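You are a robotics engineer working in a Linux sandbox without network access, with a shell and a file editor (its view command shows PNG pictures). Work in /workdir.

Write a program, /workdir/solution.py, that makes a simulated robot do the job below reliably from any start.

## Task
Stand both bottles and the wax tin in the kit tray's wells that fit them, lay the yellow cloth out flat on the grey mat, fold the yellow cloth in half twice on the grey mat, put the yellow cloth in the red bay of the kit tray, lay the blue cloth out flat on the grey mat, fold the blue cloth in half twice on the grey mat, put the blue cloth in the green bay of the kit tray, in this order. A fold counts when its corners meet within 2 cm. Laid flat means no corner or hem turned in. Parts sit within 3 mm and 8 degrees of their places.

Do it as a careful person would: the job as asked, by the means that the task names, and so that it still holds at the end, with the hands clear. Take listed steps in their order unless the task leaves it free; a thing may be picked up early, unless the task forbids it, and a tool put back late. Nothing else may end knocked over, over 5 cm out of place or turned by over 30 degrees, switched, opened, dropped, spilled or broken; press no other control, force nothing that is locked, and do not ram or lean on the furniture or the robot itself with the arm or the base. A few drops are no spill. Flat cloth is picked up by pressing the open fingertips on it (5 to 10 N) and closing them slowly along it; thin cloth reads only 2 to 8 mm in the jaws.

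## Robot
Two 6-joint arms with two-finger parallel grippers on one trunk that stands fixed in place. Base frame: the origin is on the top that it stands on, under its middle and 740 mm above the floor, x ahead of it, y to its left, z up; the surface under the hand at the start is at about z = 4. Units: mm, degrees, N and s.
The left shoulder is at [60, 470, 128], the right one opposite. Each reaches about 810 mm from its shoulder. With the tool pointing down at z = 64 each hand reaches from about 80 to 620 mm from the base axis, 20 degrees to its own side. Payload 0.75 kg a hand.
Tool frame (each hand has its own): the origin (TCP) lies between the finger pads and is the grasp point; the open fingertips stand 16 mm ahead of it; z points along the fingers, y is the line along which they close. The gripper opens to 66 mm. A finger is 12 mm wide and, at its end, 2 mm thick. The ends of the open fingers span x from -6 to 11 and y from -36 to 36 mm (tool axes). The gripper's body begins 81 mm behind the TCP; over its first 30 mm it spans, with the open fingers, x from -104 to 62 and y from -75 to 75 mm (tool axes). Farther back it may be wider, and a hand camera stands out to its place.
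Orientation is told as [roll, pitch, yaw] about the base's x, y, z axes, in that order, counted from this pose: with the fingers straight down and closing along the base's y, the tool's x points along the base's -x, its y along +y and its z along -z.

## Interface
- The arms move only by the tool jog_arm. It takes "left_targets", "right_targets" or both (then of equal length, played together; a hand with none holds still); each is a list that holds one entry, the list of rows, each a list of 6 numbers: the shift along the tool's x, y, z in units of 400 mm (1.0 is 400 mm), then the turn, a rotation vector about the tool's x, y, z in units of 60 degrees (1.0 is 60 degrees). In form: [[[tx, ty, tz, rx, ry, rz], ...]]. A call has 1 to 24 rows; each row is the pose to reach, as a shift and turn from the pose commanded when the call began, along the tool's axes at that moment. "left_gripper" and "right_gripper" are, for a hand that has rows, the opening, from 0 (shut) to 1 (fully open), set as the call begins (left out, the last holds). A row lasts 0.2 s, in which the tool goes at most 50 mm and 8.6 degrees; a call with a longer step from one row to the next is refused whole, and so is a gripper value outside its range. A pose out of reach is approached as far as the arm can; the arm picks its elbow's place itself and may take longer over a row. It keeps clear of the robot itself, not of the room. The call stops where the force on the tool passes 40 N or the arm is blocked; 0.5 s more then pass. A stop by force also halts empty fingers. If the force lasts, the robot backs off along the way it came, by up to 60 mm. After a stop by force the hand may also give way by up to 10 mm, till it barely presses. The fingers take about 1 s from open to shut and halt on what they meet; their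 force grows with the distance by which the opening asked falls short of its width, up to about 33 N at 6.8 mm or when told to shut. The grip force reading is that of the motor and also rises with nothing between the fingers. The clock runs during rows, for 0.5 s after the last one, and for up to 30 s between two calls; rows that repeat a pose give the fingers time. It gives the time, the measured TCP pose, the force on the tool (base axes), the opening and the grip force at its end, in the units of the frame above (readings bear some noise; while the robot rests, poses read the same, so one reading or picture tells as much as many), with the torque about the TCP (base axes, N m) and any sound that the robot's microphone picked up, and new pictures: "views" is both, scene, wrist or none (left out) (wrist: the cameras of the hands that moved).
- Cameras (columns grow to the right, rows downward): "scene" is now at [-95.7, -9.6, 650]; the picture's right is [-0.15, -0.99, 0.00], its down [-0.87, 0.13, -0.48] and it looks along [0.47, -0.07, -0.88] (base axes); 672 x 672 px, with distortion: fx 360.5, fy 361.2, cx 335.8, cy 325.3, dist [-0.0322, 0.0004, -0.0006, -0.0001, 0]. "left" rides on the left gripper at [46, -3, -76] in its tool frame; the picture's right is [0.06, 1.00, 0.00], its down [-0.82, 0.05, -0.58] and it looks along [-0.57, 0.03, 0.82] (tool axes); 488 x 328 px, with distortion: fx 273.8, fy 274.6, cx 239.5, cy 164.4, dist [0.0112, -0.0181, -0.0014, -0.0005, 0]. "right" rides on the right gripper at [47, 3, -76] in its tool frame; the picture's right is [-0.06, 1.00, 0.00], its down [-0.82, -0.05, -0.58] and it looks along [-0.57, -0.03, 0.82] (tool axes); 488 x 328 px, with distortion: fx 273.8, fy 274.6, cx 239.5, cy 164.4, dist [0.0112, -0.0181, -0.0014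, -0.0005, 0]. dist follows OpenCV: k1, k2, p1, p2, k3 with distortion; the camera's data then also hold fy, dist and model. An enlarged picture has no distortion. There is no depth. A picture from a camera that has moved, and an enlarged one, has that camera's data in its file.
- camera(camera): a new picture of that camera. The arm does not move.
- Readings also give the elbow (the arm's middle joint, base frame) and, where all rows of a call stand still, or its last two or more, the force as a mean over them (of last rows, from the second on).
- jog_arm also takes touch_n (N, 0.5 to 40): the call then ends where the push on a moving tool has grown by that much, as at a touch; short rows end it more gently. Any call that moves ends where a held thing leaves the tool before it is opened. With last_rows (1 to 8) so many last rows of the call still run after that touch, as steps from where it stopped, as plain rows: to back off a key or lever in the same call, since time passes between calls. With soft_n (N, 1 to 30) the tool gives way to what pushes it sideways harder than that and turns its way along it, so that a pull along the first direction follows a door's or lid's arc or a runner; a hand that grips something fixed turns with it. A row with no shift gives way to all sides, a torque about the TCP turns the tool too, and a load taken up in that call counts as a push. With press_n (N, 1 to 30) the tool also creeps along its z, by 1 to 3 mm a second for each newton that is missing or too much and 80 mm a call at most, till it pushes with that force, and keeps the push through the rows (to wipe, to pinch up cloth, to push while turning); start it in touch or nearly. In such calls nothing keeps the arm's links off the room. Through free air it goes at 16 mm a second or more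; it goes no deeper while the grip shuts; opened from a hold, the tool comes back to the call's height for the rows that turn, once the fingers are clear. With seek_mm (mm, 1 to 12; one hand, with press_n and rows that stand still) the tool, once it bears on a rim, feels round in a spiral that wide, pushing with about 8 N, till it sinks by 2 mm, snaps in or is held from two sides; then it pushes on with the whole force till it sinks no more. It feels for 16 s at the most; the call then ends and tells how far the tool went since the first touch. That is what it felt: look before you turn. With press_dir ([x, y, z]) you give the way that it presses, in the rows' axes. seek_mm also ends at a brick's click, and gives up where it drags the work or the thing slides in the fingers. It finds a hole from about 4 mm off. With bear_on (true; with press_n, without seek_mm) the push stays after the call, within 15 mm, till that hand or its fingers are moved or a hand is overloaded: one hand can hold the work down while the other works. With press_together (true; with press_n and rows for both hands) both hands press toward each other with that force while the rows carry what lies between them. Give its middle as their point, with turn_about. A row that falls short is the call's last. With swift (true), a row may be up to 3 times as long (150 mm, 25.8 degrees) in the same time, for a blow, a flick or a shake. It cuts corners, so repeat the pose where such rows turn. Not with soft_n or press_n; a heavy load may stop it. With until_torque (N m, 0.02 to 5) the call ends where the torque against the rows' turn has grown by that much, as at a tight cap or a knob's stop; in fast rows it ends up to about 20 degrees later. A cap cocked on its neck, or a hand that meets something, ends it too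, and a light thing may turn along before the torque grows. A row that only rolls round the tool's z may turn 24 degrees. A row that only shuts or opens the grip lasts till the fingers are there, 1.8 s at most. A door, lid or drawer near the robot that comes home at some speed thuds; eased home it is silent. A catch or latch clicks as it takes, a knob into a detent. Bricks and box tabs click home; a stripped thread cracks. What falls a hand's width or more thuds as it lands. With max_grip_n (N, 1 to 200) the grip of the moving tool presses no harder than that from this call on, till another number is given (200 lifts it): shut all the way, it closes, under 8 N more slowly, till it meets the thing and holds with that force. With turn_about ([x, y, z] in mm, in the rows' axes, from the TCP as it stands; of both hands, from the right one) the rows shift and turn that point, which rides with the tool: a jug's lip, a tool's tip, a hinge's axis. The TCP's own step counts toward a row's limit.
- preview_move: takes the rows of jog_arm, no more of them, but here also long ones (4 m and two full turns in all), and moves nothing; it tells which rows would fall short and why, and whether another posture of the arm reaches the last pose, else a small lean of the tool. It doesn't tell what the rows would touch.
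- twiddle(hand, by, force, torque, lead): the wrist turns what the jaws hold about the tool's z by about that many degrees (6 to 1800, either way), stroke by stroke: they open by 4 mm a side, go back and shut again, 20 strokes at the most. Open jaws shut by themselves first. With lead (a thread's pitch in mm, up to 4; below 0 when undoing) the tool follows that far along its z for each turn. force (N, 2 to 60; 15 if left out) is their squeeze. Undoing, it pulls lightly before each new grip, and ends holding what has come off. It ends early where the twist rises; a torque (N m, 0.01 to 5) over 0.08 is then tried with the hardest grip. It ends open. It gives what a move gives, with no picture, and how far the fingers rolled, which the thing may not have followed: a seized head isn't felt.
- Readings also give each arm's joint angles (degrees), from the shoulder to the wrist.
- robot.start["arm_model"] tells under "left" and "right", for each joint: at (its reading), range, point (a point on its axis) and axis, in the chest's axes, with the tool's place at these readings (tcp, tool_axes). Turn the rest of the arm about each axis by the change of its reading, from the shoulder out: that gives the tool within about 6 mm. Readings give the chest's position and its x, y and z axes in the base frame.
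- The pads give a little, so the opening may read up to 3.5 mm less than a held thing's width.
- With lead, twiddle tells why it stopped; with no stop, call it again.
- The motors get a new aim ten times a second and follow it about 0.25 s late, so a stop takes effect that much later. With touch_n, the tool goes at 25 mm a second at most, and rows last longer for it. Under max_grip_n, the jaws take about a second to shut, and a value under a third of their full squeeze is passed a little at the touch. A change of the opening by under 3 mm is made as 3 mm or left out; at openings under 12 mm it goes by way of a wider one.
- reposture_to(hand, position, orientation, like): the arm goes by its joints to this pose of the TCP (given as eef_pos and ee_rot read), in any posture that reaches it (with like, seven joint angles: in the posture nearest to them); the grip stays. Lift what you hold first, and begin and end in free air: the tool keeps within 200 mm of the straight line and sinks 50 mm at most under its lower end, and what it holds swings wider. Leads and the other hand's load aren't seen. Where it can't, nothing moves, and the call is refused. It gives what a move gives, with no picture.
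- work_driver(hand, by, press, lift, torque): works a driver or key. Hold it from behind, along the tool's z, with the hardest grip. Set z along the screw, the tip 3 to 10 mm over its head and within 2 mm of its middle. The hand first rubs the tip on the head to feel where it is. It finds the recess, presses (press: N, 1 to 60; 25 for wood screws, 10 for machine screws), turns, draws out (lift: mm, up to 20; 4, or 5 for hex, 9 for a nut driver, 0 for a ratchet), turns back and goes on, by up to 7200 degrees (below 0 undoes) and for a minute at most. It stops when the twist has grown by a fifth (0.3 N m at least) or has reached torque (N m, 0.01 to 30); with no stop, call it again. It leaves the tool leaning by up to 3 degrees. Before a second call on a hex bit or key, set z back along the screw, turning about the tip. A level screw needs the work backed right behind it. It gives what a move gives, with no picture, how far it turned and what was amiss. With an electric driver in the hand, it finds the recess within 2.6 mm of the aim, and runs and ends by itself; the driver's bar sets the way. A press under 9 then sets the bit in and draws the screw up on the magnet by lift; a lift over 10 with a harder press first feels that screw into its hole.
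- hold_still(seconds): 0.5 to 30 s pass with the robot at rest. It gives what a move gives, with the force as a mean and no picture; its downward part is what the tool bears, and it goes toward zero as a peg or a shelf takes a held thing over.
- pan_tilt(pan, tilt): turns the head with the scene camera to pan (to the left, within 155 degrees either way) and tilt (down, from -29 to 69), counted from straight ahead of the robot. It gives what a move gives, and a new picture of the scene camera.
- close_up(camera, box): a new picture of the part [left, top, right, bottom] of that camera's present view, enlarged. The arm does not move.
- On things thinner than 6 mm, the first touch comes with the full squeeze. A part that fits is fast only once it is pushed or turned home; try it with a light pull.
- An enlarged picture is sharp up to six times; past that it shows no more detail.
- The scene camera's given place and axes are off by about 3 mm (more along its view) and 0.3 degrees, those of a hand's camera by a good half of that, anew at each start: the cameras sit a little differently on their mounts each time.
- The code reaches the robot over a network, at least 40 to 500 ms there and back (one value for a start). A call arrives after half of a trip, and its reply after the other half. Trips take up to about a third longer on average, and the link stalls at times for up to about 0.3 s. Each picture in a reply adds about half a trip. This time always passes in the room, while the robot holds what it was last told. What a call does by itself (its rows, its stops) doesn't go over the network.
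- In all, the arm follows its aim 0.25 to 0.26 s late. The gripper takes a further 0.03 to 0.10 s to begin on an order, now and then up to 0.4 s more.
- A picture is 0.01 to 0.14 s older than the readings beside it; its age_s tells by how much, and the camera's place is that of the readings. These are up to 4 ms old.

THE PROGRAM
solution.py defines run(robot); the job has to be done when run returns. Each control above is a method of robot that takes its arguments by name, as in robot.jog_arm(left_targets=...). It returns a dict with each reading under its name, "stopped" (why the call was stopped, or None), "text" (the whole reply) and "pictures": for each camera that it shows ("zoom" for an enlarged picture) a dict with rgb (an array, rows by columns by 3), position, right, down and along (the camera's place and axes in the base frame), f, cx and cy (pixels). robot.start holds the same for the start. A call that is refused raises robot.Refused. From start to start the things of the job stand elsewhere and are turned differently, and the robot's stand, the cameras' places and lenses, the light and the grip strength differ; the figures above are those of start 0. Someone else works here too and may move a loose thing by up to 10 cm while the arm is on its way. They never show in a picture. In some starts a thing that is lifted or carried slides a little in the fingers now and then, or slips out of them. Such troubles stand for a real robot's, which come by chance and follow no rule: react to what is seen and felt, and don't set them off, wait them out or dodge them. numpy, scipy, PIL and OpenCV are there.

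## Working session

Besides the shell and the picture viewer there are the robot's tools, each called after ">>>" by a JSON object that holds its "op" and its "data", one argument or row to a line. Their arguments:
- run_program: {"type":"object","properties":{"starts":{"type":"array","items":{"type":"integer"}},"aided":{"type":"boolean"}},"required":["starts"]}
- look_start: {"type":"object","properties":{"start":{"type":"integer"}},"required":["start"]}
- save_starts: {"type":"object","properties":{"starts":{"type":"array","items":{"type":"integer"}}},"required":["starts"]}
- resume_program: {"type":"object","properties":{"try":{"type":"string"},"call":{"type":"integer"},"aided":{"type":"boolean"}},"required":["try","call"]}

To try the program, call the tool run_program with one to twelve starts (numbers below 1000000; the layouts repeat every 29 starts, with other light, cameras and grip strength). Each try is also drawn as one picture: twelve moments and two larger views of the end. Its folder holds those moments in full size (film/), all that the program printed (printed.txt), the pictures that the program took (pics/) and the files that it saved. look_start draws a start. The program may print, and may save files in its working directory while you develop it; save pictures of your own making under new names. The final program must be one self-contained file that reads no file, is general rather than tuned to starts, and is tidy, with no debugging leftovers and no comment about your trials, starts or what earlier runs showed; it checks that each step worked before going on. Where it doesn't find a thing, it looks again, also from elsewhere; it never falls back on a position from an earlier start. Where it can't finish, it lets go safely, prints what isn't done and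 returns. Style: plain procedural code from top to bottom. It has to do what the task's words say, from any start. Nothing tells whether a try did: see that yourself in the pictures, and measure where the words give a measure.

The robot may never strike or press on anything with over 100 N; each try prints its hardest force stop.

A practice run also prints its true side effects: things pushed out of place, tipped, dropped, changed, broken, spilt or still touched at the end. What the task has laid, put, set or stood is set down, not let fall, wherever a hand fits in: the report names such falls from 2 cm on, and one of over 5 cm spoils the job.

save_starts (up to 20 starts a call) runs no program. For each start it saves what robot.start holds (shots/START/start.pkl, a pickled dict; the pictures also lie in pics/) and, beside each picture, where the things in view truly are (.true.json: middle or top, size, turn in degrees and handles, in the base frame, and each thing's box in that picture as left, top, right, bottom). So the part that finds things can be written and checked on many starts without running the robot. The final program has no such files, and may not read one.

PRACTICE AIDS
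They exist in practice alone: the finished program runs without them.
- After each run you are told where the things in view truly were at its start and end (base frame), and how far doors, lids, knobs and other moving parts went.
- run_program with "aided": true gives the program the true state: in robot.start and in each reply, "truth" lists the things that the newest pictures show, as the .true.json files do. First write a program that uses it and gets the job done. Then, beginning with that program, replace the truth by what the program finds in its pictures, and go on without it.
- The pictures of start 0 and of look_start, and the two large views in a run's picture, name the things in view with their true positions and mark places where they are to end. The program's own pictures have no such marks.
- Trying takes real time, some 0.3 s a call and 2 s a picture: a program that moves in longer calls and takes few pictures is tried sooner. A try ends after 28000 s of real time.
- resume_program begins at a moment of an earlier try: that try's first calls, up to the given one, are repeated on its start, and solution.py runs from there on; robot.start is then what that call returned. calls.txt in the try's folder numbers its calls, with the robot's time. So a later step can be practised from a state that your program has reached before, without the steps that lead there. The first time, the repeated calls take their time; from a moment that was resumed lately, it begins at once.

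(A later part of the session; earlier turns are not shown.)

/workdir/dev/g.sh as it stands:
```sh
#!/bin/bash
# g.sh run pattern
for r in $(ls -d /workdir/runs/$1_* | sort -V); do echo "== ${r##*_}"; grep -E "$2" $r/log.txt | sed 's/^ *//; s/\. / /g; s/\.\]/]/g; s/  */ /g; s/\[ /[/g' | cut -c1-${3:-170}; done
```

View /workdir/view/a.png

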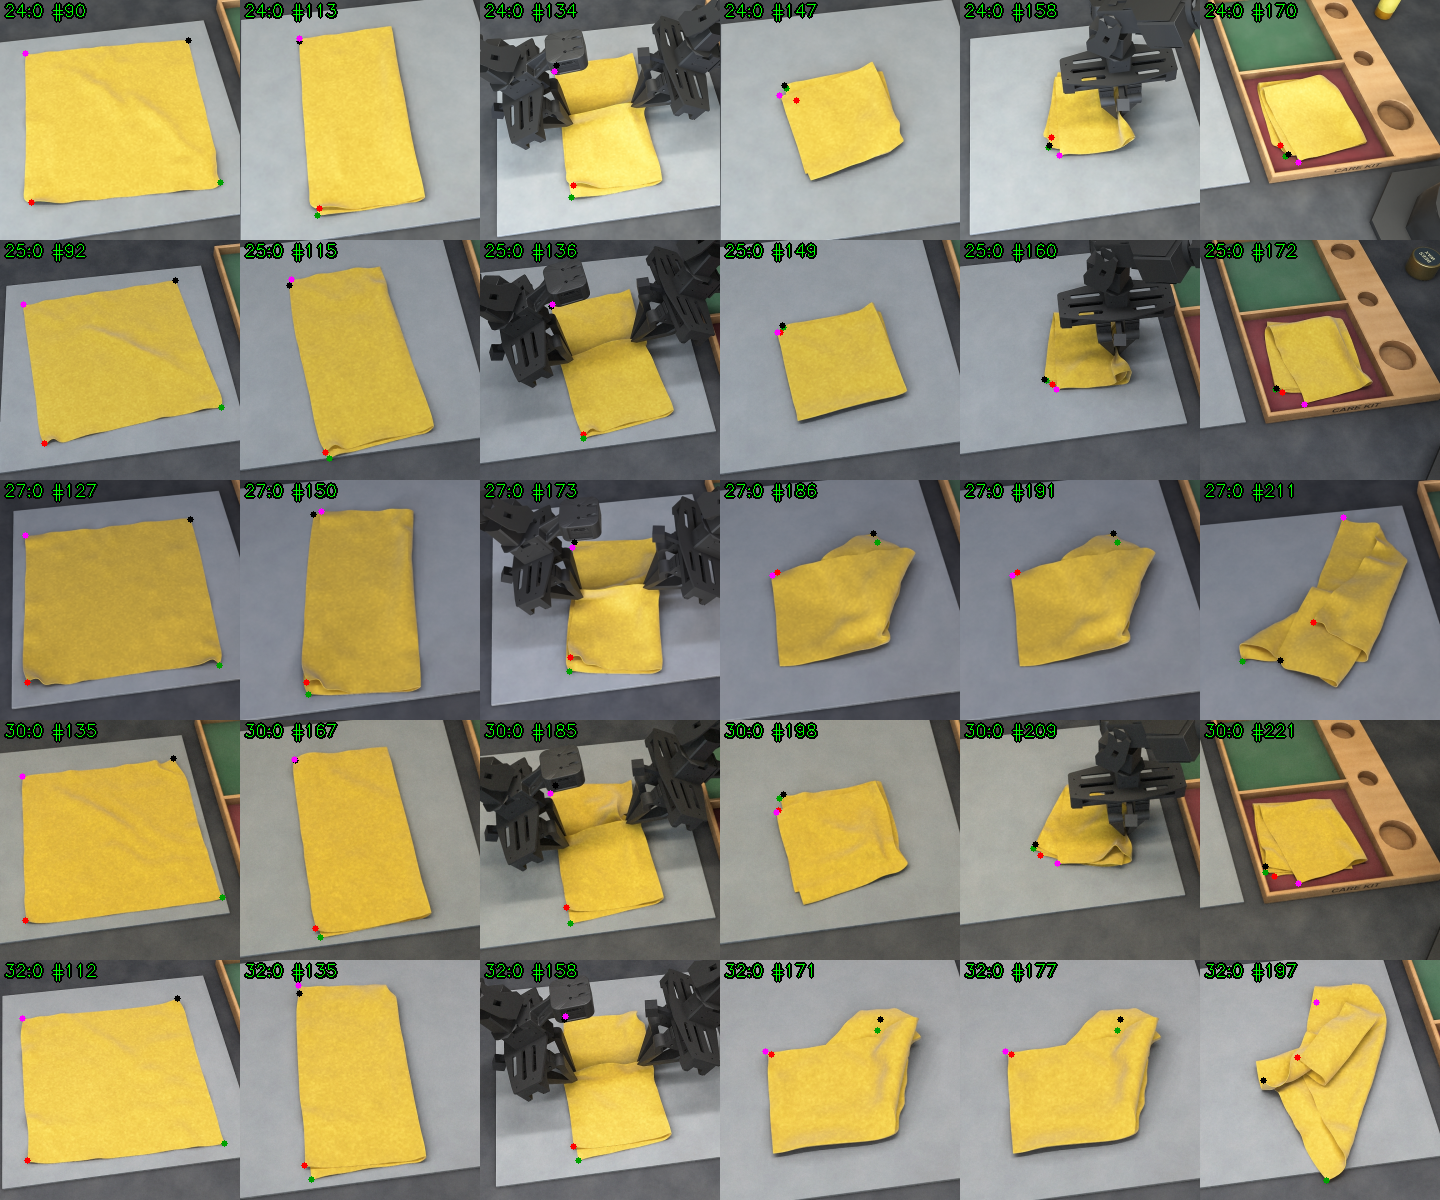

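```bash
cd /workdir; cat dev/e15.py | head -40; dev/g.sh 021 "^   [A-Z]" 150 | grep -vE "PINCH|PAIR|SPAN|TRAY|STROKE" | grep -A2 -E "HOLD|FOLD" | head -70
```

```text
def see_stowed(colour,felt):
    park(*HANDS); locate_tray(); b=placed(BAYS[felt],state['tray'])
    scene_zoom(square_of(np.r_[b,0],BAY_SIZE,5)); t=truth(colour+' cloth')
    print('   STOWED',gaps_of(colour),own(colour)[:,2],t['lies_open'],(np.array(t['corners'])[:,:2]+state['shift'][:2]-b).round().tolist(),t['top_z'])
def dump(colour,felt):
    shape=see_cloth(colour); p=flat_pinch('right',shape['middle'],[0,1]) if distance(shape['middle'],(60,-470))<620 else None
    if p is None: return
    pinch({'right':p},{'right':60},{'right':np.zeros(2)},12); b=placed(BAYS[felt],state['tray'])
    carry({'right':holding_pose('right',np.r_[p[:2],270],p[3])},{'right':holding_pose('right',np.r_[b,270],p[3])},{'right':holding_pose('right',np.r_[b,60],p[3])}); let_go()
def press_ear(colour,hand,c,inward,seconds):
    p=flat_pinch(hand,c[:2]+2*inward,inward); travel({hand:shifted(p,np.r_[26*inward,70])},{hand:0})
    descend({hand:shifted(p,np.r_[22*inward,0])},(30,14)); resync(hand); move({hand:shifted(p,np.r_[0*inward,10])},pace=8)
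    touch_down({hand:p},(),4); state['robot'].hold_still(seconds=seconds); rise([hand],60)
def do_cloth(colour,felt,k):
    size=CLOTH_SIZE[colour]; state['colour']=colour; locate_tray()
    shape,way=spread(colour,9)
    if not nearly_flat(shape,size): raise GiveUp('not flat')
    print('   FOLD1',way); fold_across(shape,way)
    shape=see_cloth(colour,3); c=own(colour); i=c[:,2].argmax()
    if c[i,2]>15 and OPTION['ear']:
        print('   EAR',c[i]); press_ear(colour,'left' if c[i,1]>shape['middle'][1] else 'right',c[i],unit(np.sign(shape['middle']-c[i,:2])),OPTION['ear']); shape=see_cloth(colour,3); print('   EAR after',own(colour)[i])
    print('   FOLD2'); fold_middle(shape)
    shape=see_cloth(colour,5)
    if shape['area']>.36*size**2: raise GiveUp('not folded')
    print('   STOW'); locate_tray(); stow(shape,felt); see_stowed(colour,felt)
def run(robot):
    setup(robot); k=which(robot)
    for n,(colour,felt) in enumerate((('yellow',RED),('blue',GREEN))):
        width,force=((30,7),(30,13),(44,9))[(k+n)%3]
        OPTION.update(depth=(21,27)[(k+n)%2],hands=(1,1,2)[(k//3+2*n)%3],width=width,force=force,bite=(24,34)[k//2%2],iron=('hover','pin')[(k//6+n)%2],ear=(15,0,1,0)[(k//2+n)%4])
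        print('   CASE',k,colour,' '.join(f'{a}={b}' for a,b in OPTION.items()))
        try: do_cloth(colour,felt,k)
        except (GiveUp,Setback,robot.Refused) as e:
            print('   GIVEUP',e); let_go()
            try:
                if not n: dump(colour,felt)
            except (GiveUp,Setback,robot.Refused) as e: let_go()
FOLD1
GIVEUP the cloth was not caught
CASE 0 blue lay=18 depth=32 fold=18 tilt=18 share=0.45 scoop=1 iron=pin
--
FOLD1
HOLD [('l', 1.4, [-9.0, -6.0, 9.0]), ('r', 1.4, [0.0, -9.0, 21.0])] [6 50 42 5]
SEEN blue area 0.52 [259 132 254 134] [13 6 15 4] rag 8 | 0.47 top 44.0 D[9, 14, 240, 246, 250, 257] z[6 12 5 5]
CORNERS [[233, -161, 6], [233, -154, 12], [218, 85, 5], [226, 96, 5]] [[212, 96], [228, -163], [359, -152], [347, 102]]
FOLD2
HOLD [('r', 2.2, [-36.0, 15.0, 2.0])] [5 12 35 29]
SEEN blue area 0.26 [137 129 120 141] [9 10 7 7] rag 2 | 0.24 top 49.0 D[9, 14, 20, 24, 25, 32] z[6 12 25 26]
CORNERS [[234, -162, 6], [232, -156, 12], [228, -158, 25], [243, -139, 26]] [[215, -33], [227, -170], [354, -152], [356, -32]]
--
FOLD1
HOLD [('l', 1.6, [-3.0, 9.0, 12.0]), ('r', 1.6, [3.0, 9.0, -3.0])] [19 25 40 11]
SEEN yellow area 0.52 [253 129 261 128] [1 8 1 3] rag 1 | 0.49 top 23.0 D[17, 25, 218, 231, 236, 249] z[15 23 7 10]
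CORNERS [[259, -171, 15], [264, -157, 23], [223, 75, 7], [242, 59, 10]] [[224, 75], [255, -176], [383, -159], [350, 99]]
FOLD2
HOLD [('r', 2.1, [-27.0, -0.0, 8.0])] [12 22 49 35]
SEEN yellow area 0.27 [141 127 128 135] [4 8 9 4] rag 10 | 0.27 top 29.0 D[15, 20, 28, 29, 31, 34] z[7 18 18 29]
CORNERS [[248, -159, 7], [252, -150, 18], [256, -184, 18], [267, -157, 29]] [[228, -48], [252, -187], [376, -158], [362, -30]]
--
FOLD1
HOLD [('l', 1.7, [-5.0, 2.0, 8.0]), ('r', 1.5, [5.0, -14.0, 12.0])] [44 38 5 13]
SEEN yellow area 0.51 [259 125 256 128] [2 3 1 2] rag 2 | 0.5 top 17.0 D[13, 24, 237, 243, 253, 260] z[10 5 5 11]
CORNERS [[262, -173, 10], [264, 70, 5], [246, 86, 5], [251, -167, 11]] [[246, 88], [253, -171], [378, -169], [374, 87]]
FOLD2
HOLD [('r', 1.7, [-22.0, 27.0, -2.0])] [11 26 1 10]
SEEN yellow area 0.34 [203 121 129 195] [50 1 0 2] rag 22 | 0.35 top 26.0 D[8, 31, 32, 124, 141, 146] z[10 22 1 9]
CORNERS [[257, -170, 10], [262, -141, 22], [201, -35, 1], [250, -167, 9]] [[187, 24], [253, -168], [375, -167], [372, -38]]
--
FOLD1
HOLD [('l', 1.7, [-0.0, 10.0, -12.0]), ('r', 1.7, [-3.0, -3.0, 14.0])] [48 45 9 20]
SEEN blue area 0.52 [258 137 258 121] [7 9 4 1] rag 4 | 0.51 top 21.0 D[13, 15, 240, 247, 250, 257] z[21 5 5 12]
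CORNERS [[237, 70, 21], [244, -176, 5], [252, -186, 5], [247, 64, 12]] [[239, 75], [239, -183], [377, -181], [360, 77]]
FOLD2
HOLD [('r', 9.0, [-45.0, -25.0, -25.0])] [39 5 5 3]
SEEN blue area 0.33 [192 131 125 154] [18 3 1 0] rag 9 | 0.32 top 33.0 D[4, 8, 9, 150, 151, 155] z[9 5 5 1]
CORNERS [[245, -182, 9], [245, -181, 5], [252, -185, 5], [227, -32, 1]] [[229, 8], [243, -184], [374, -182], [368, -57]]
--
FOLD1
HOLD [('l', 2.3, [0.0, 12.0, 13.0]), ('r', 1.5, [-1.0, 0.0, 0.0])] [6 19 42 30]
SEEN blue area 0.40 [326 135 229 578] [71 1 7 229] rag 134 | 0.5 top 26.0 D[10, 16, 244, 245, 255, 257] z[5 5 8 13]
CORNERS [[249, -152, 5], [248, 105, 5], [239, 103, 8], [255, -140, 13]] [[235, 175], [246, -150], [382, -149], [405, -377]]
FOLD2
HOLD [('r', 8.2, [-55.0, -11.0, 1.0])] [5 5 8 17]
SEEN blue area 0.39 [261 133 42 267] [17 4 10 5] rag 56 | 0.49 top 24.0 D[10, 16, 244, 248, 249, 253] z[5 5 8 13]
CORNERS [[253, -153, 5], [249, 100, 5], [240, 96, 8], [266, -147, 13]] [[237, 114], [246, -147], [379, -155], [376, -114]]
--
FOLD1
HOLD [('l', 1.8, [-1.0, -1.0, 0.0]), ('r', 1.7, [0.0, -3.0, 6.0])] [17 22 37 29]
SEEN yellow area 0.53 [260 133 260 134] [9 18 0 1] rag 5 | 0.51 top 19.0 D[8, 17, 237, 242, 251, 256] z[9 13 19 13]
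CORNERS [[169, 91, 9], [173, -165, 13], [166, -151, 19], [173, 86, 13]] [[161, 94], [152, -165], [285, -166], [295, 93]]
FOLD2
HOLD [('r', 1.5, [-38.0, -17.0, 7.0])] [3 17 17 38]
SEEN yellow area 0.35 [194 126 127 185] [41 18 1 6] rag 20 | 0.35 top 31.0 D[7, 38, 43, 114, 148, 153] z[3 13 17 18]
CORNERS [[115, -24, 3], [173, -160, 13], [147, -132, 17], [176, -164, 18]] [[119, 36], [150, -156], [276, -161], [290, -35]]
--
FOLD1
HOLD [('l', 1.5, [-5.0, 2.0, 9.0]), ('r', 1.4, [-10.0, 7.0, 5.0])] [36 8 5 42]
SEEN blue area 0.52 [254 127 261 132] [4 9 2 2] rag 1 | 0.5 top 17.0 D[6, 17, 240, 244, 252, 256] z[12 8 5 10]
CORNERS [[167, -152, 12], [179, -164, 8], [167, 92, 5], [166, 88, 10]] [[162, 93], [169, -162], [296, -163], [294, 98]]
FOLD2
HOLD [('r', 1.7, [-30.0, 4.0, -1.0])] [11 8 7 30]
SEEN blue area 0.35 [216 126 124 165] [15 11 0 2] rag 24 | 0.36 top 35.0 D[18, 18, 26, 173, 180, 194] z[10 7 7 18]
CORNERS [[160, -146, 10], [179, -163, 7], [131, 25, 7], [176, -149, 18]] [[152, 55], [164, -161], [290, -159], [291, -35]]
--
FOLD1
HOLD [('l', 1.3, [0.0, 5.0, 11.0]), ('r', 1.2, [-2.0, -5.0, 14.0])] [41 5 6 40]
SEEN yellow area 0.51 [260 130 257 125] [1 2 1 2] rag 3 | 0.5 top 19.0 D[9, 10, 240, 248, 249, 257] z[9 5 5 9]
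```

```bash
cd /workdir; sed -n '/^def scoop/,/^def stow/p' dev/src_023/p7_fold.py | cut -c1-200; sed -n '/^def fold_again/,/^def stow/p' dev/src_023b/p7_fold.py | cut -c1-200; dev/g.sh 023 "FOLD2|OWN two|HOLD|CASE" 130 | grep -A3 -B2 FOLD2 | grep -v "^--" | head -60
```

```text
def scoop(hand, edge, inward, depth, yaw=None):
    """Take all layers of an edge. Returns the hand's pose, and the place of the cloth that it pins."""
    place = edge + inward * (depth - 8) / 2
    p = flat_pinch(hand, place, inward) if yaw is None else pinch_pose(hand, place, yaw)
    deeper = pinch({hand: shifted(p, np.r_[0, 0, 0, 0, 3 * inward])}, {hand: depth + 8}, {hand: inward})[hand]
    return p, edge + (depth + deeper) * inward


def drape(places, yaws, back, end, hang):
    """Lift the cloth by the line that the hands hold, so that its halves hang together, and draw it down, edges trailing back."""
    middle = np.mean(list(places.values()), 0)

    def held(centre, z, tilt=0.0):
        return holding_poses({hand: np.r_[centre + OPTION["taut"] * (place - middle), MAT_TOP + z] for hand, place in places.items()},
                             yaws, dict.fromkeys(places, tilt * back))

    drag = OPTION["drag"]
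    carry(held(middle, 30), held(middle, 80), held(middle, hang + 22), pace=15)
    carry(held(end + (hang + drag + 15) * back, hang + 22), pace=15, rest=3)
    scene_zoom(np.array([[*place - middle + end + (hang + drag + 15) * back, z] for place in places.values() for z in (0, 160)]))
    held_state()
    downs = held(end, 9, 25)
    carry(*[held(end + far * back, z, tilt) for far, z, tilt in (
        (hang + drag, hang + 6, 0), (hang + 0.4 * drag - 8, hang - 12, 0), (0.62 * hang + 0.15 * drag, 0.62 * hang, 8), (32, 34, 18))],
        raised(downs, 12), pace=15)
    return downs


def fold_lengthwise(shape):
    """Fold the flat cloth about its middle line along x, with the fold to the right."""
    near_left, near_right, far_right, far_left = shape["corners"]
    along, back = unit(far_left + far_right - near_left - near_right), unit(near_left + far_left - near_right - far_right)
    places = {"left": edge_at(shape, (near_left + near_right) / 2, along) + OPTION["inset"] * along,
              "right": edge_at(shape, (far_left + far_right) / 2, -along) - OPTION["inset"] * along}
    poses = {"left": pinch_pose("left", places["left"], heading(-along)), "right": pinch_pose("right", places["right"], heading(along))}
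    pinch(poses, dict.fromkeys(HANDS, OPTION["width"]), dict.fromkeys(HANDS, back), sweep=0)
    end = np.array([np.mean(list(places.values()), 0)[0], -56])
    downs = drape(places, {hand: p[3] for hand, p in poses.items()}, back, end, 125 - OPTION["width"] / 2)
    set_down(downs, dict.fromkeys(HANDS, back), OPTION["width"] / 2)


def fold_crosswise(shape):
    """Fold the folded cloth about its middle line along y, with the fold toward the robot."""
    near_left, near_right, far_right, far_left = shape["corners"]
    back, across = unit(far_left + far_right - near_left - near_right), unit(near_left + far_left - near_right - far_right)
    poses, places = {}, {}
    poses["right"], places["right"] = scoop("right", edge_at(shape, (near_right + far_right) / 2, across), across, 15)
    carry({"right": holding_pose("right", np.r_[places["right"], MAT_TOP + 6], poses["right"][3], least=35 * across)}, pace=10)
    poses["left"], places["left"] = scoop("left", edge_at(shape, (near_left + far_left) / 2, -across), -across, 19)
    end = np.array([max(state["mat"][0] - 110, 250), np.mean(list(places.values()), 0)[1]])
    downs = drape(places, {hand: p[3] for hand, p in poses.items()}, back, end, 122)
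    set_down(downs, {"left": -across, "right": across}, 14)


def stow(shape, felt):
def fold_again(shape):
    """Fold the folded cloth about its middle line along x, with the open edges to the left.

    The right hand lifts the closed side first. That raises a ridge of both layers, which the left hand takes at the open side.
    """
    near_left, near_right, far_right, far_left = shape["corners"]
    back, across = unit(near_left + far_left - near_right - far_right), unit(far_left + far_right - near_left - near_right)
    places = {"left": edge_at(shape, (near_left + near_right) / 2, across) + OPTION["open"] * across,
              "right": edge_at(shape, (far_left + far_right) / 2, -across) - 8 * across}
    poses = {"left": leaning_pinch("left", places["left"], heading(-across), 26 * across),
             "right": leaning_pinch("right", places["right"], heading(across), -18 * across)}
    width, high = OPTION["width"], OPTION["tent"]
    pinch({"right": poses["right"]}, {"right": width}, {"right": back}, sweep=0)
    carry({"right": leaning_lift(poses["right"], np.r_[-high ** 2 / 300 * across, high], -36 * across)}, pace=10, views="wrist")
    scene_zoom(np.insert(shape["corners"], 2, MAT_TOP, 1))
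    pinch({"left": poses["left"]}, {"left": width}, {"left": back}, sweep=0)
    places = {hand: tip_of(p)[:2] for hand, p in poses.items()}
    carry({"left": shifted(poses["left"], [0, 0, high]), "right": shifted(poses["right"], [0, 0, high])}, pace=10)
    drape(places, poses, back, np.array([np.mean(list(places.values()), 0)[0], -62]), 125 - width / 2)


def stow(shape, felt):
CASE 0 blue second=O depth=19 width=34 drag=35 taut=1.0 inset=12 bite=26 press=11
HOLD [('l', 1.8, [-5.0, -16.0, -106.0]), ('r', 2.2, [1.0, 6.0, -109.0])] [10 17 10 11]
FOLD2
HOLD [('l', 0.4, [-2.0, 6.0, 3.0]), ('r', 1.8, [18.0, 99.0, -22.0])] [17 5 9 52]
== start1
CASE 1 yellow second=O depth=19 width=24 drag=35 taut=1.0 inset=12 bite=26 press=11
CASE 1 blue second=M depth=19 width=34 drag=35 taut=1.0 inset=12 bite=26 press=11
HOLD [('l', 1.7, [1.0, 9.0, -111.0]), ('r', 1.4, [10.0, -12.0, -99.0])] [5 24 6 10]
FOLD2
== start2
CASE 2 yellow second=M depth=26 width=24 drag=35 taut=1.0 inset=12 bite=26 press=11
CASE 2 blue second=O depth=26 width=34 drag=35 taut=1.0 inset=12 bite=26 press=11
HOLD [('l', 1.6, [-2.0, -14.0, -107.0]), ('r', 1.8, [-1.0, -5.0, -109.0])] [8 14 12 7]
FOLD2
HOLD [('l', 1.6, [-1.0, 10.0, 4.0]), ('r', 2.1, [62.0, 68.0, -2.0])] [16 14 33 38]
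OWN two [[268, 59, 9], [273, 55, 7], [324, 7, 27], [265, 52, 9]]
== start3
CASE 3 yellow second=O depth=26 width=24 drag=35 taut=1.0 inset=20 bite=26 press=11
HOLD [('l', 2.1, [16.0, 13.0, -89.0]), ('r', 1.5, [32.0, -3.0, -91.0])] [19 21 51 35]
FOLD2
CASE 3 blue second=M depth=26 width=34 drag=35 taut=1.0 inset=20 bite=26 press=11
HOLD [('l', 1.9, [-25.0, 14.0, -67.0]), ('r', 1.9, [9.0, -9.0, -98.0])] [13 11 22 51]
FOLD2
HOLD [('l', 2.1, [23.0, 32.0, -74.0]), ('r', 1.9, [-1.0, 73.0, -83.0])] [54 49 65 29]
== start4
CASE 4 yellow second=M depth=19 width=34 drag=35 taut=1.0 inset=20 bite=26 press=11
HOLD [('l', 1.7, [4.0, 16.0, -94.0]), ('r', 1.9, [-1.0, -13.0, -105.0])] [8 27 6 14]
FOLD2
HOLD [('l', 1.7, [-52.0, -6.0, -69.0]), ('r', 1.7, [-50.0, 70.0, -74.0])] [5 66 22 15]
OWN two [[321, 23, 5], [410, -58, 5], [411, -34, 9], [401, 53, 7]]
CASE 4 blue second=O depth=19 width=24 drag=35 taut=1.0 inset=20 bite=26 press=11
CASE 5 yellow second=O depth=19 width=34 drag=35 taut=1.0 inset=20 bite=26 press=11
HOLD [('l', 1.5, [-16.0, -26.0, -106.0]), ('r', 1.6, [13.0, -5.0, -104.0])] [10 14 7 14]
FOLD2
HOLD [('l', 1.6, [6.0, 4.0, -2.0]), ('r', 1.4, [7.0, 102.0, -4.0])] [18 5 20 65]
== start6
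CASE 6 yellow second=M depth=26 width=34 drag=35 taut=1.0 inset=12 bite=26 press=7
HOLD [('l', 1.8, [-7.0, -34.0, -105.0]), ('r', 1.8, [11.0, -31.0, -104.0])] [16 11 5 14]
FOLD2
CASE 6 blue second=O depth=26 width=24 drag=35 taut=1.0 inset=12 bite=26 press=7
== start7
CASE 7 yellow second=O depth=26 width=34 drag=35 taut=1.0 inset=12 bite=26 press=7
CASE 8 yellow second=M depth=19 width=24 drag=60 taut=1.0 inset=12 bite=26 press=7
HOLD [('l', 1.8, [-15.0, -23.0, -93.0]), ('r', 1.8, [-2.0, -8.0, -109.0])] [12 33 5 14]
FOLD2
HOLD [('l', 1.8, [25.0, 8.0, -92.0]), ('r', 1.8, [35.0, 96.0, -92.0])] [6 6 29 45]
OWN two [[372, 29, 5], [371, -110, 5], [429, -14, 10], [400, 38, 5]]
CASE 8 blue second=O depth=19 width=34 drag=60 taut=1.0 inset=12 bite=26 press=7
HOLD [('l', 1.8, [1.0, -4.0, -103.0]), ('r', 1.8, [-2.0, -24.0, -103.0])] [11 20 12 15]
FOLD2
HOLD [('l', 1.4, [0.0, 17.0, -1.0]), ('r', 1.4, [78.0, 30.0, -15.0])] [5 8 47 30]
== start9
CASE 9 yellow second=O depth=19 width=24 drag=60 taut=1.0 inset=20 bite=26 press=7
HOLD [('l', 1.7, [-18.0, -7.0, -105.0]), ('r', 1.7, [20.0, 11.0, -108.0])] [13 6 22 16]
FOLD2
HOLD [('l', 1.7, [-1.0, 6.0, 7.0]), ('r', 1.4, [94.0, 18.0, -16.0])] [40 23 5 11]
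OWN two [[264, 51, 5], [258, 48, 5], [346, -33, 17], [258, 59, 18]]
CASE 9 blue second=M depth=19 width=34 drag=60 taut=1.0 inset=20 bite=26 press=7
HOLD [('l', 1.7, [-9.0, -36.0, -105.0]), ('r', 1.7, [4.0, -28.0, -104.0])] [11 14 6 11]
FOLD2
```

```bash
cd /workdir; wc -l src/*.py; cat src/p1_base.py
```

```text
  328 src/p1_base.py
  338 src/p2_sight.py
  327 src/p3_items.py
  116 src/p4_cloth.py
  224 src/p5_hold.py
  218 src/p6_spread.py
  148 src/p7_fold.py
 1699 total
"""Stock the care kit: stand the bottles and the tin in their wells, then spread, fold and stow both cloths.

Lengths are in mm and angles in degrees. A hand's pose is [x, y, z, yaw, lean x, lean y]: the place of the
TCP, the heading that its camera faces, and the way that the fingers lean from straight down.
"""
import cv2
import numpy as np
from scipy.ndimage import gaussian_filter1d, minimum_filter1d
from scipy.optimize import least_squares
from scipy.spatial.transform import Rotation

HANDS = ("left", "right")
SIDE = {"left": 1.0, "right": -1.0}
FINGERS_DOWN = np.diag([-1.0, 1.0, -1.0])
REAL_JOINTS = [0, 1, 3, 4, 5, 6]
FULL_GAP = 66.0
TIP = 16.0

state = {}


class GiveUp(Exception):
    """A step cannot be finished."""


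class Setback(Exception):
    """A move with cloth went wrong: let go, look again and go on from what is seen."""


# ---------------------------------------------------------------- geometry

def wrap(angle, period=360.0):
    return (angle + period / 2) % period - period / 2


def unit(vector):
    return np.asarray(vector, float) / max(np.linalg.norm(vector), 1e-9)


def heading(vector):
    return np.degrees(np.arctan2(vector[1], vector[0]))


def toward(angle):
    return np.array([np.cos(np.radians(angle)), np.sin(np.radians(angle))])


def distance(a, b):
    return np.linalg.norm(np.asarray(a, float)[:2] - np.asarray(b, float)[:2])


def turn_y(angle):
    c, s = toward(angle)
    return np.array([[c, 0, s], [0, 1, 0], [-s, 0, c]])


def turn_z(angle):
    c, s = toward(angle)
    return np.array([[c, -s, 0], [s, c, 0], [0, 0, 1]])


def turn_by(vector):
    return cv2.Rodrigues(np.radians(np.asarray(vector, float)))[0]


def pose(place, z, yaw=0.0, lean=(0.0, 0.0)):
    return np.array([place[0], place[1], z, yaw, lean[0], lean[1]], float)


def shifted(p, by):
    return p + np.r_[by, np.zeros(6 - len(by))]


def at_height(p, z):
    return np.r_[p[:2], z, p[3:]]


def axes_of(p):
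    return turn_by([p[5], -p[4], 0]) @ turn_z(p[3]) @ FINGERS_DOWN


# ---------------------------------------------------------------- kinematics

def arm_from_model(start, hand):
    """Link lengths of an arm. Its errors (joint zeros, seat, camera mount) are found by calibrate_hand."""
    model = start["arm_model"][hand]
    points = np.array(model["point"])
    upper = points[3] - points[1]
    return {"shoulder": points[1] + start["chest position"],
            "upper": np.linalg.norm(upper),
            "crook": heading([upper[2], upper[:2] @ toward(-SIDE[hand] * model["at"][0])]) - model["at"][1],
            "fore": np.linalg.norm(points[5] - points[3]),
            "hand": np.linalg.norm(np.array(model["tcp"]) - points[5]),
            "range": np.array(model["range"])[REAL_JOINTS],
            "errors": np.zeros(17)}


def forward(hand, q):
    """Place and axes of the tool that the joint angles q stand for."""
    arm, s = state["arm"][hand], -SIDE[hand]
    waist = turn_z(s * q[0])
    fore = waist @ turn_y(q[1] + q[2])
    axes = fore @ turn_z(s * q[3]) @ turn_y(q[4]) @ turn_z(s * q[5])
    elbow = arm["shoulder"] + arm["upper"] * (waist @ turn_y(q[1] + arm["crook"]))[:, 2]
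    return elbow + arm["fore"] * fore[:, 2] + arm["hand"] * axes[:, 2], axes


def inverse(hand, place, axes):
    """Joint angles (elbow up) for a tool pose, and by how much the wrist is within the arm's reach."""
    arm, s = state["arm"][hand], -SIDE[hand]
    wrist = place - arm["hand"] * axes[:, 2] - arm["shoulder"]
    a, b, far = arm["upper"], arm["fore"], np.linalg.norm(wrist)
    slope = np.degrees(np.arccos(wrist[2] / far))
    upper = slope - np.degrees(np.arccos(np.clip((a * a + far * far - b * b) / (2 * a * far), -1, 1)))
    fore = slope + np.degrees(np.arccos(np.clip((b * b + far * far - a * a) / (2 * b * far), -1, 1)))
    rest = (turn_z(heading(wrist)) @ turn_y(fore)).T @ axes
    q = [s * heading(wrist), upper - arm["crook"], fore - upper + arm["crook"], s * heading(rest[:, 2]),
         np.degrees(np.arccos(np.clip(rest[2, 2], -1, 1))), s * heading([-rest[2, 0], rest[2, 1]])]
    return np.array(q), a + b - far


def true_tool(hand, q, errors=None):
    """Where the tool truly is when the joints read q."""
    arm = state["arm"][hand]
    errors = arm["errors"] if errors is None else errors
    place, axes = forward(hand, q + errors[:6])
    seat = turn_by([errors[9], errors[10], 0])
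    return arm["shoulder"] + errors[6:9] + seat @ (place - arm["shoulder"]), seat @ axes


def joints_for(hand, p):
    """The joint readings at which the tool truly has the pose p, and the reach that is left."""
    arm = state["arm"][hand]
    errors = arm["errors"]
    seat = turn_by([errors[9], errors[10], 0])
    place = arm["shoulder"] + seat.T @ (p[:3] - arm["shoulder"] - errors[6:9])
    q, spare = inverse(hand, place, seat.T @ axes_of(p))
    return q - errors[:6], spare


def reachable(hand, p, spare=10.0):
    q, left_over = joints_for(hand, p)
    limits = state["arm"][hand]["range"]
    return bool(left_over > spare and q[4] > 18 and abs(q[3]) < 95
                and np.all(q > limits[:, 0] + 4) and np.all(q < limits[:, 1] - 4))


def outward(hand, place):
    """Heading from the hand's shoulder to a place."""
    return heading(np.asarray(place)[:2] - state["arm"][hand]["shoulder"][:2])


def read_tool(hand):
    reply = state["reply"]
    axes = Rotation.from_euler("xyz", reply[hand + "_ee_rot"], degrees=True).as_matrix() @ FINGERS_DOWN
    return np.array(reply[hand + "_eef_pos"], float), axes


def read_joints(hand):
    return inverse(hand, *read_tool(hand))[0]


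def pose_at(hand, q):
    """The hand's true pose at the joint readings q."""
    place, axes = true_tool(hand, q)
    lean = unit(axes[:2, 2]) * np.degrees(np.arccos(np.clip(-axes[2, 2], -1, 1)))
    upright = turn_by([-lean[1], lean[0], 0]) @ axes
    return facing(hand, np.r_[place, heading(-upright[:, 0]), lean])


def facing(hand, p):
    """The same pose, with its yaw counted the way round that the wrist can turn."""
    out = outward(hand, p)
    return np.r_[p[:3], out + wrap(p[3] - out), p[4:]]


def where(hand):
    return pose_at(hand, read_joints(hand))


def gap(hand):
    return state["reply"][hand + "_finger_gap"]


# ---------------------------------------------------------------- motion

def resync(hand):
    """Count the next rows from where the hand has got to."""
    state["command"][hand] = read_tool(hand)
    state["aim"][hand] = where(hand)


def turn_vector(turn):
    return Rotation.from_matrix(turn).as_rotvec(degrees=True)


def rows_for(paths):
    """The place and axes to command for each pose of the paths, with rows put in where a step is too long."""
    rows = [{hand: state["command"][hand] for hand in paths}]
    for poses in zip(*paths.values()):
        last, steps = rows[-1], {}
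        for hand, p in zip(paths, poses):
            place, axes = forward(hand, joints_for(hand, p)[0])
            steps[hand] = place - last[hand][0], turn_vector(axes @ last[hand][1].T)
        parts = 1 + int(max(max(np.linalg.norm(shift) / 48, np.linalg.norm(turn) / 8.3) for shift, turn in steps.values()))
        rows += [{hand: (last[hand][0] + share * shift, turn_by(share * turn) @ last[hand][1]) for hand, (shift, turn) in steps.items()}
                 for share in np.arange(1, parts + 1) / parts]
    return rows[1:]


def follow(paths, gaps=None, **options):
    """Play one pose a row for each hand in paths. Returns why the robot stopped early, or None."""
    views = options.pop("views", None)
    rows = rows_for(paths)
    for first in range(0, len(rows), 24):
        order, batch = dict(options), rows[first:first + 24]
        for hand in paths:
            place, axes = state["command"][hand]
            order[hand + "_targets"] = [[np.r_[axes.T @ (row[hand][0] - place) / 400, turn_vector(axes.T @ row[hand][1]) / 60]
                                         .round(6).tolist() for row in batch]]
            if gaps and hand in gaps:
                order[hand + "_gripper"] = float(np.clip(gaps[hand] / FULL_GAP, 0, 1))
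            if "press_n" in options and len(paths) == 1:
                order.setdefault("press_dir", (-axes_of(state["aim"][hand])[2]).round(4).tolist())
        if views and first + 24 >= len(rows):
            order["views"] = views
        state["reply"] = state["robot"].jog_arm(**order)
        for hand, path in paths.items():
            state["command"][hand], state["aim"][hand] = batch[-1][hand], np.array(path[-1], float)
            if state["reply"]["stopped"] or "press_n" in options:
                resync(hand)
        if state["reply"]["stopped"]:
            return state["reply"]["stopped"]
    return None


def turn_between(a, b):
    return np.degrees(np.arccos(np.clip((np.trace(axes_of(a).T @ axes_of(b)) - 1) / 2, -1, 1)))


def rows_between(a, b, pace):
    """How many rows the way from one pose to another needs, as a fraction."""
    turn = max(turn_between(a, b), np.hypot(b[3] - a[3], np.linalg.norm(b[4:] - a[4:])))
    return max(np.linalg.norm(b[:3] - a[:3]) / pace, turn / 6.5, 0.01)


def move(routes, pace=40.0, rest=0, gaps=None, **options):
    """Take each hand along straight lines through its poses, pace mm a row; the hands keep in step."""
    routes = {hand: np.vstack([state["aim"][hand], route]) for hand, route in routes.items()}
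    paths = {hand: [] for hand in routes}
    for leg in range(len(next(iter(routes.values()))) - 1):
        rows = int(np.ceil(max(rows_between(route[leg], route[leg + 1], pace) for route in routes.values())))
        for hand, route in routes.items():
            paths[hand] += list(np.linspace(route[leg], route[leg + 1], rows + 1)[1:])
    return follow({hand: path + path[-1:] * rest for hand, path in paths.items()}, gaps, **options)


def stay(hands, rows, gaps=None, **options):
    return follow({hand: [state["aim"][hand]] * rows for hand in hands}, gaps, **options)


def swing_path(hand, goal, rows):
    """Poses from the hand's aim to a goal, joint by joint and never lower than the ends."""
    first, last = joints_for(hand, state["aim"][hand])[0], joints_for(hand, goal)[0]
    roll = state["reply"][hand + "_joint angles"][6]
    first[5] = np.clip(roll + wrap(first[5] - roll), -172, 172)
    path = np.array([pose_at(hand, q) for q in np.linspace(first, last, rows + 1)])
    path[:, 2] = np.maximum(path[:, 2], np.linspace(path[0, 2], path[-1, 2], rows + 1))
    path[0] = state["aim"][hand]
    return path


def swing_paths(goals):
    """Paths on which the hands swing to their goals, one waiting for the other if need be, and whether they keep clear."""
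    for rows in (1, 2, 3, 4, 6, 8, 10, 12, 14, 16, 18, 21, 24, 28, 32, 40, 48, 64):
        paths = {hand: swing_path(hand, goal, rows) for hand, goal in goals.items()}
        if all(np.linalg.norm(b[:3] - a[:3]) < 42 and turn_between(a, b) < 6.5 for path in paths.values() for a, b in zip(path, path[1:])):
            break
    if len(goals) == 1:
        return paths, True
    needed = min(25, clearance(goals) - 4, clearance(state["aim"]) - 4)
    for lag in (0, 4, -4, 8, -8, 16, -16):
        steps = np.clip(np.arange(rows + abs(lag) + 1)[:, None] - [max(lag, 0), max(-lag, 0)], 0, rows)
        if all(clearance({"left": paths["left"][a], "right": paths["right"][b]}) > needed for a, b in steps[1::2]):
            return {hand: paths[hand][steps[:, k]] for k, hand in enumerate(HANDS)}, True
    return paths, False


def travel(goals, gaps=None, **options):
    """Swing the hands to their goals through free air, by way of their own sides where they would meet."""
    paths, clear = swing_paths(goals)
    if not clear:
        aside = {hand: path[len(path) // 2] + [0, 110 * SIDE[hand], 40, 0, 0, 0] for hand, path in paths.items()}
        follow({hand: list(path[1:]) for hand, path in swing_paths(aside)[0].items()}, gaps)
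        paths = swing_paths(goals)[0]
    return follow({hand: list(path[1:]) for hand, path in paths.items()}, gaps, **options)


def rest_pose(hand):
    place = state["arm"][hand]["shoulder"][:2] + [180, -30 * SIDE[hand]]
    return pose(place, 270, outward(hand, place))


def park(*hands):
    """Bring the hands out of the scene camera's way."""
    away = [hand for hand in hands if np.abs(state["aim"][hand] - rest_pose(hand)).max() > 5]
    if away:
        travel({hand: rest_pose(hand) for hand in away})


def wake(robot):
    start = robot.start
    state.clear()
    state.update(robot=robot, reply=start, command={}, aim={}, arm={hand: arm_from_model(start, hand) for hand in HANDS})
    state["mount"] = {hand: hand_view(hand, start["pictures"][hand])["mount"] for hand in HANDS}
    for hand in HANDS:
        resync(hand)


def settle(goals, within=1.5, tries=2):
    """Correct the hands until their readings agree with the goals."""
    for _ in range(tries):
        off = {hand: goal for hand, goal in goals.items() if np.linalg.norm((goal - where(hand))[:3]) > within}
        if not off:
            return
        for hand in off:
            resync(hand)
        move(off)
```

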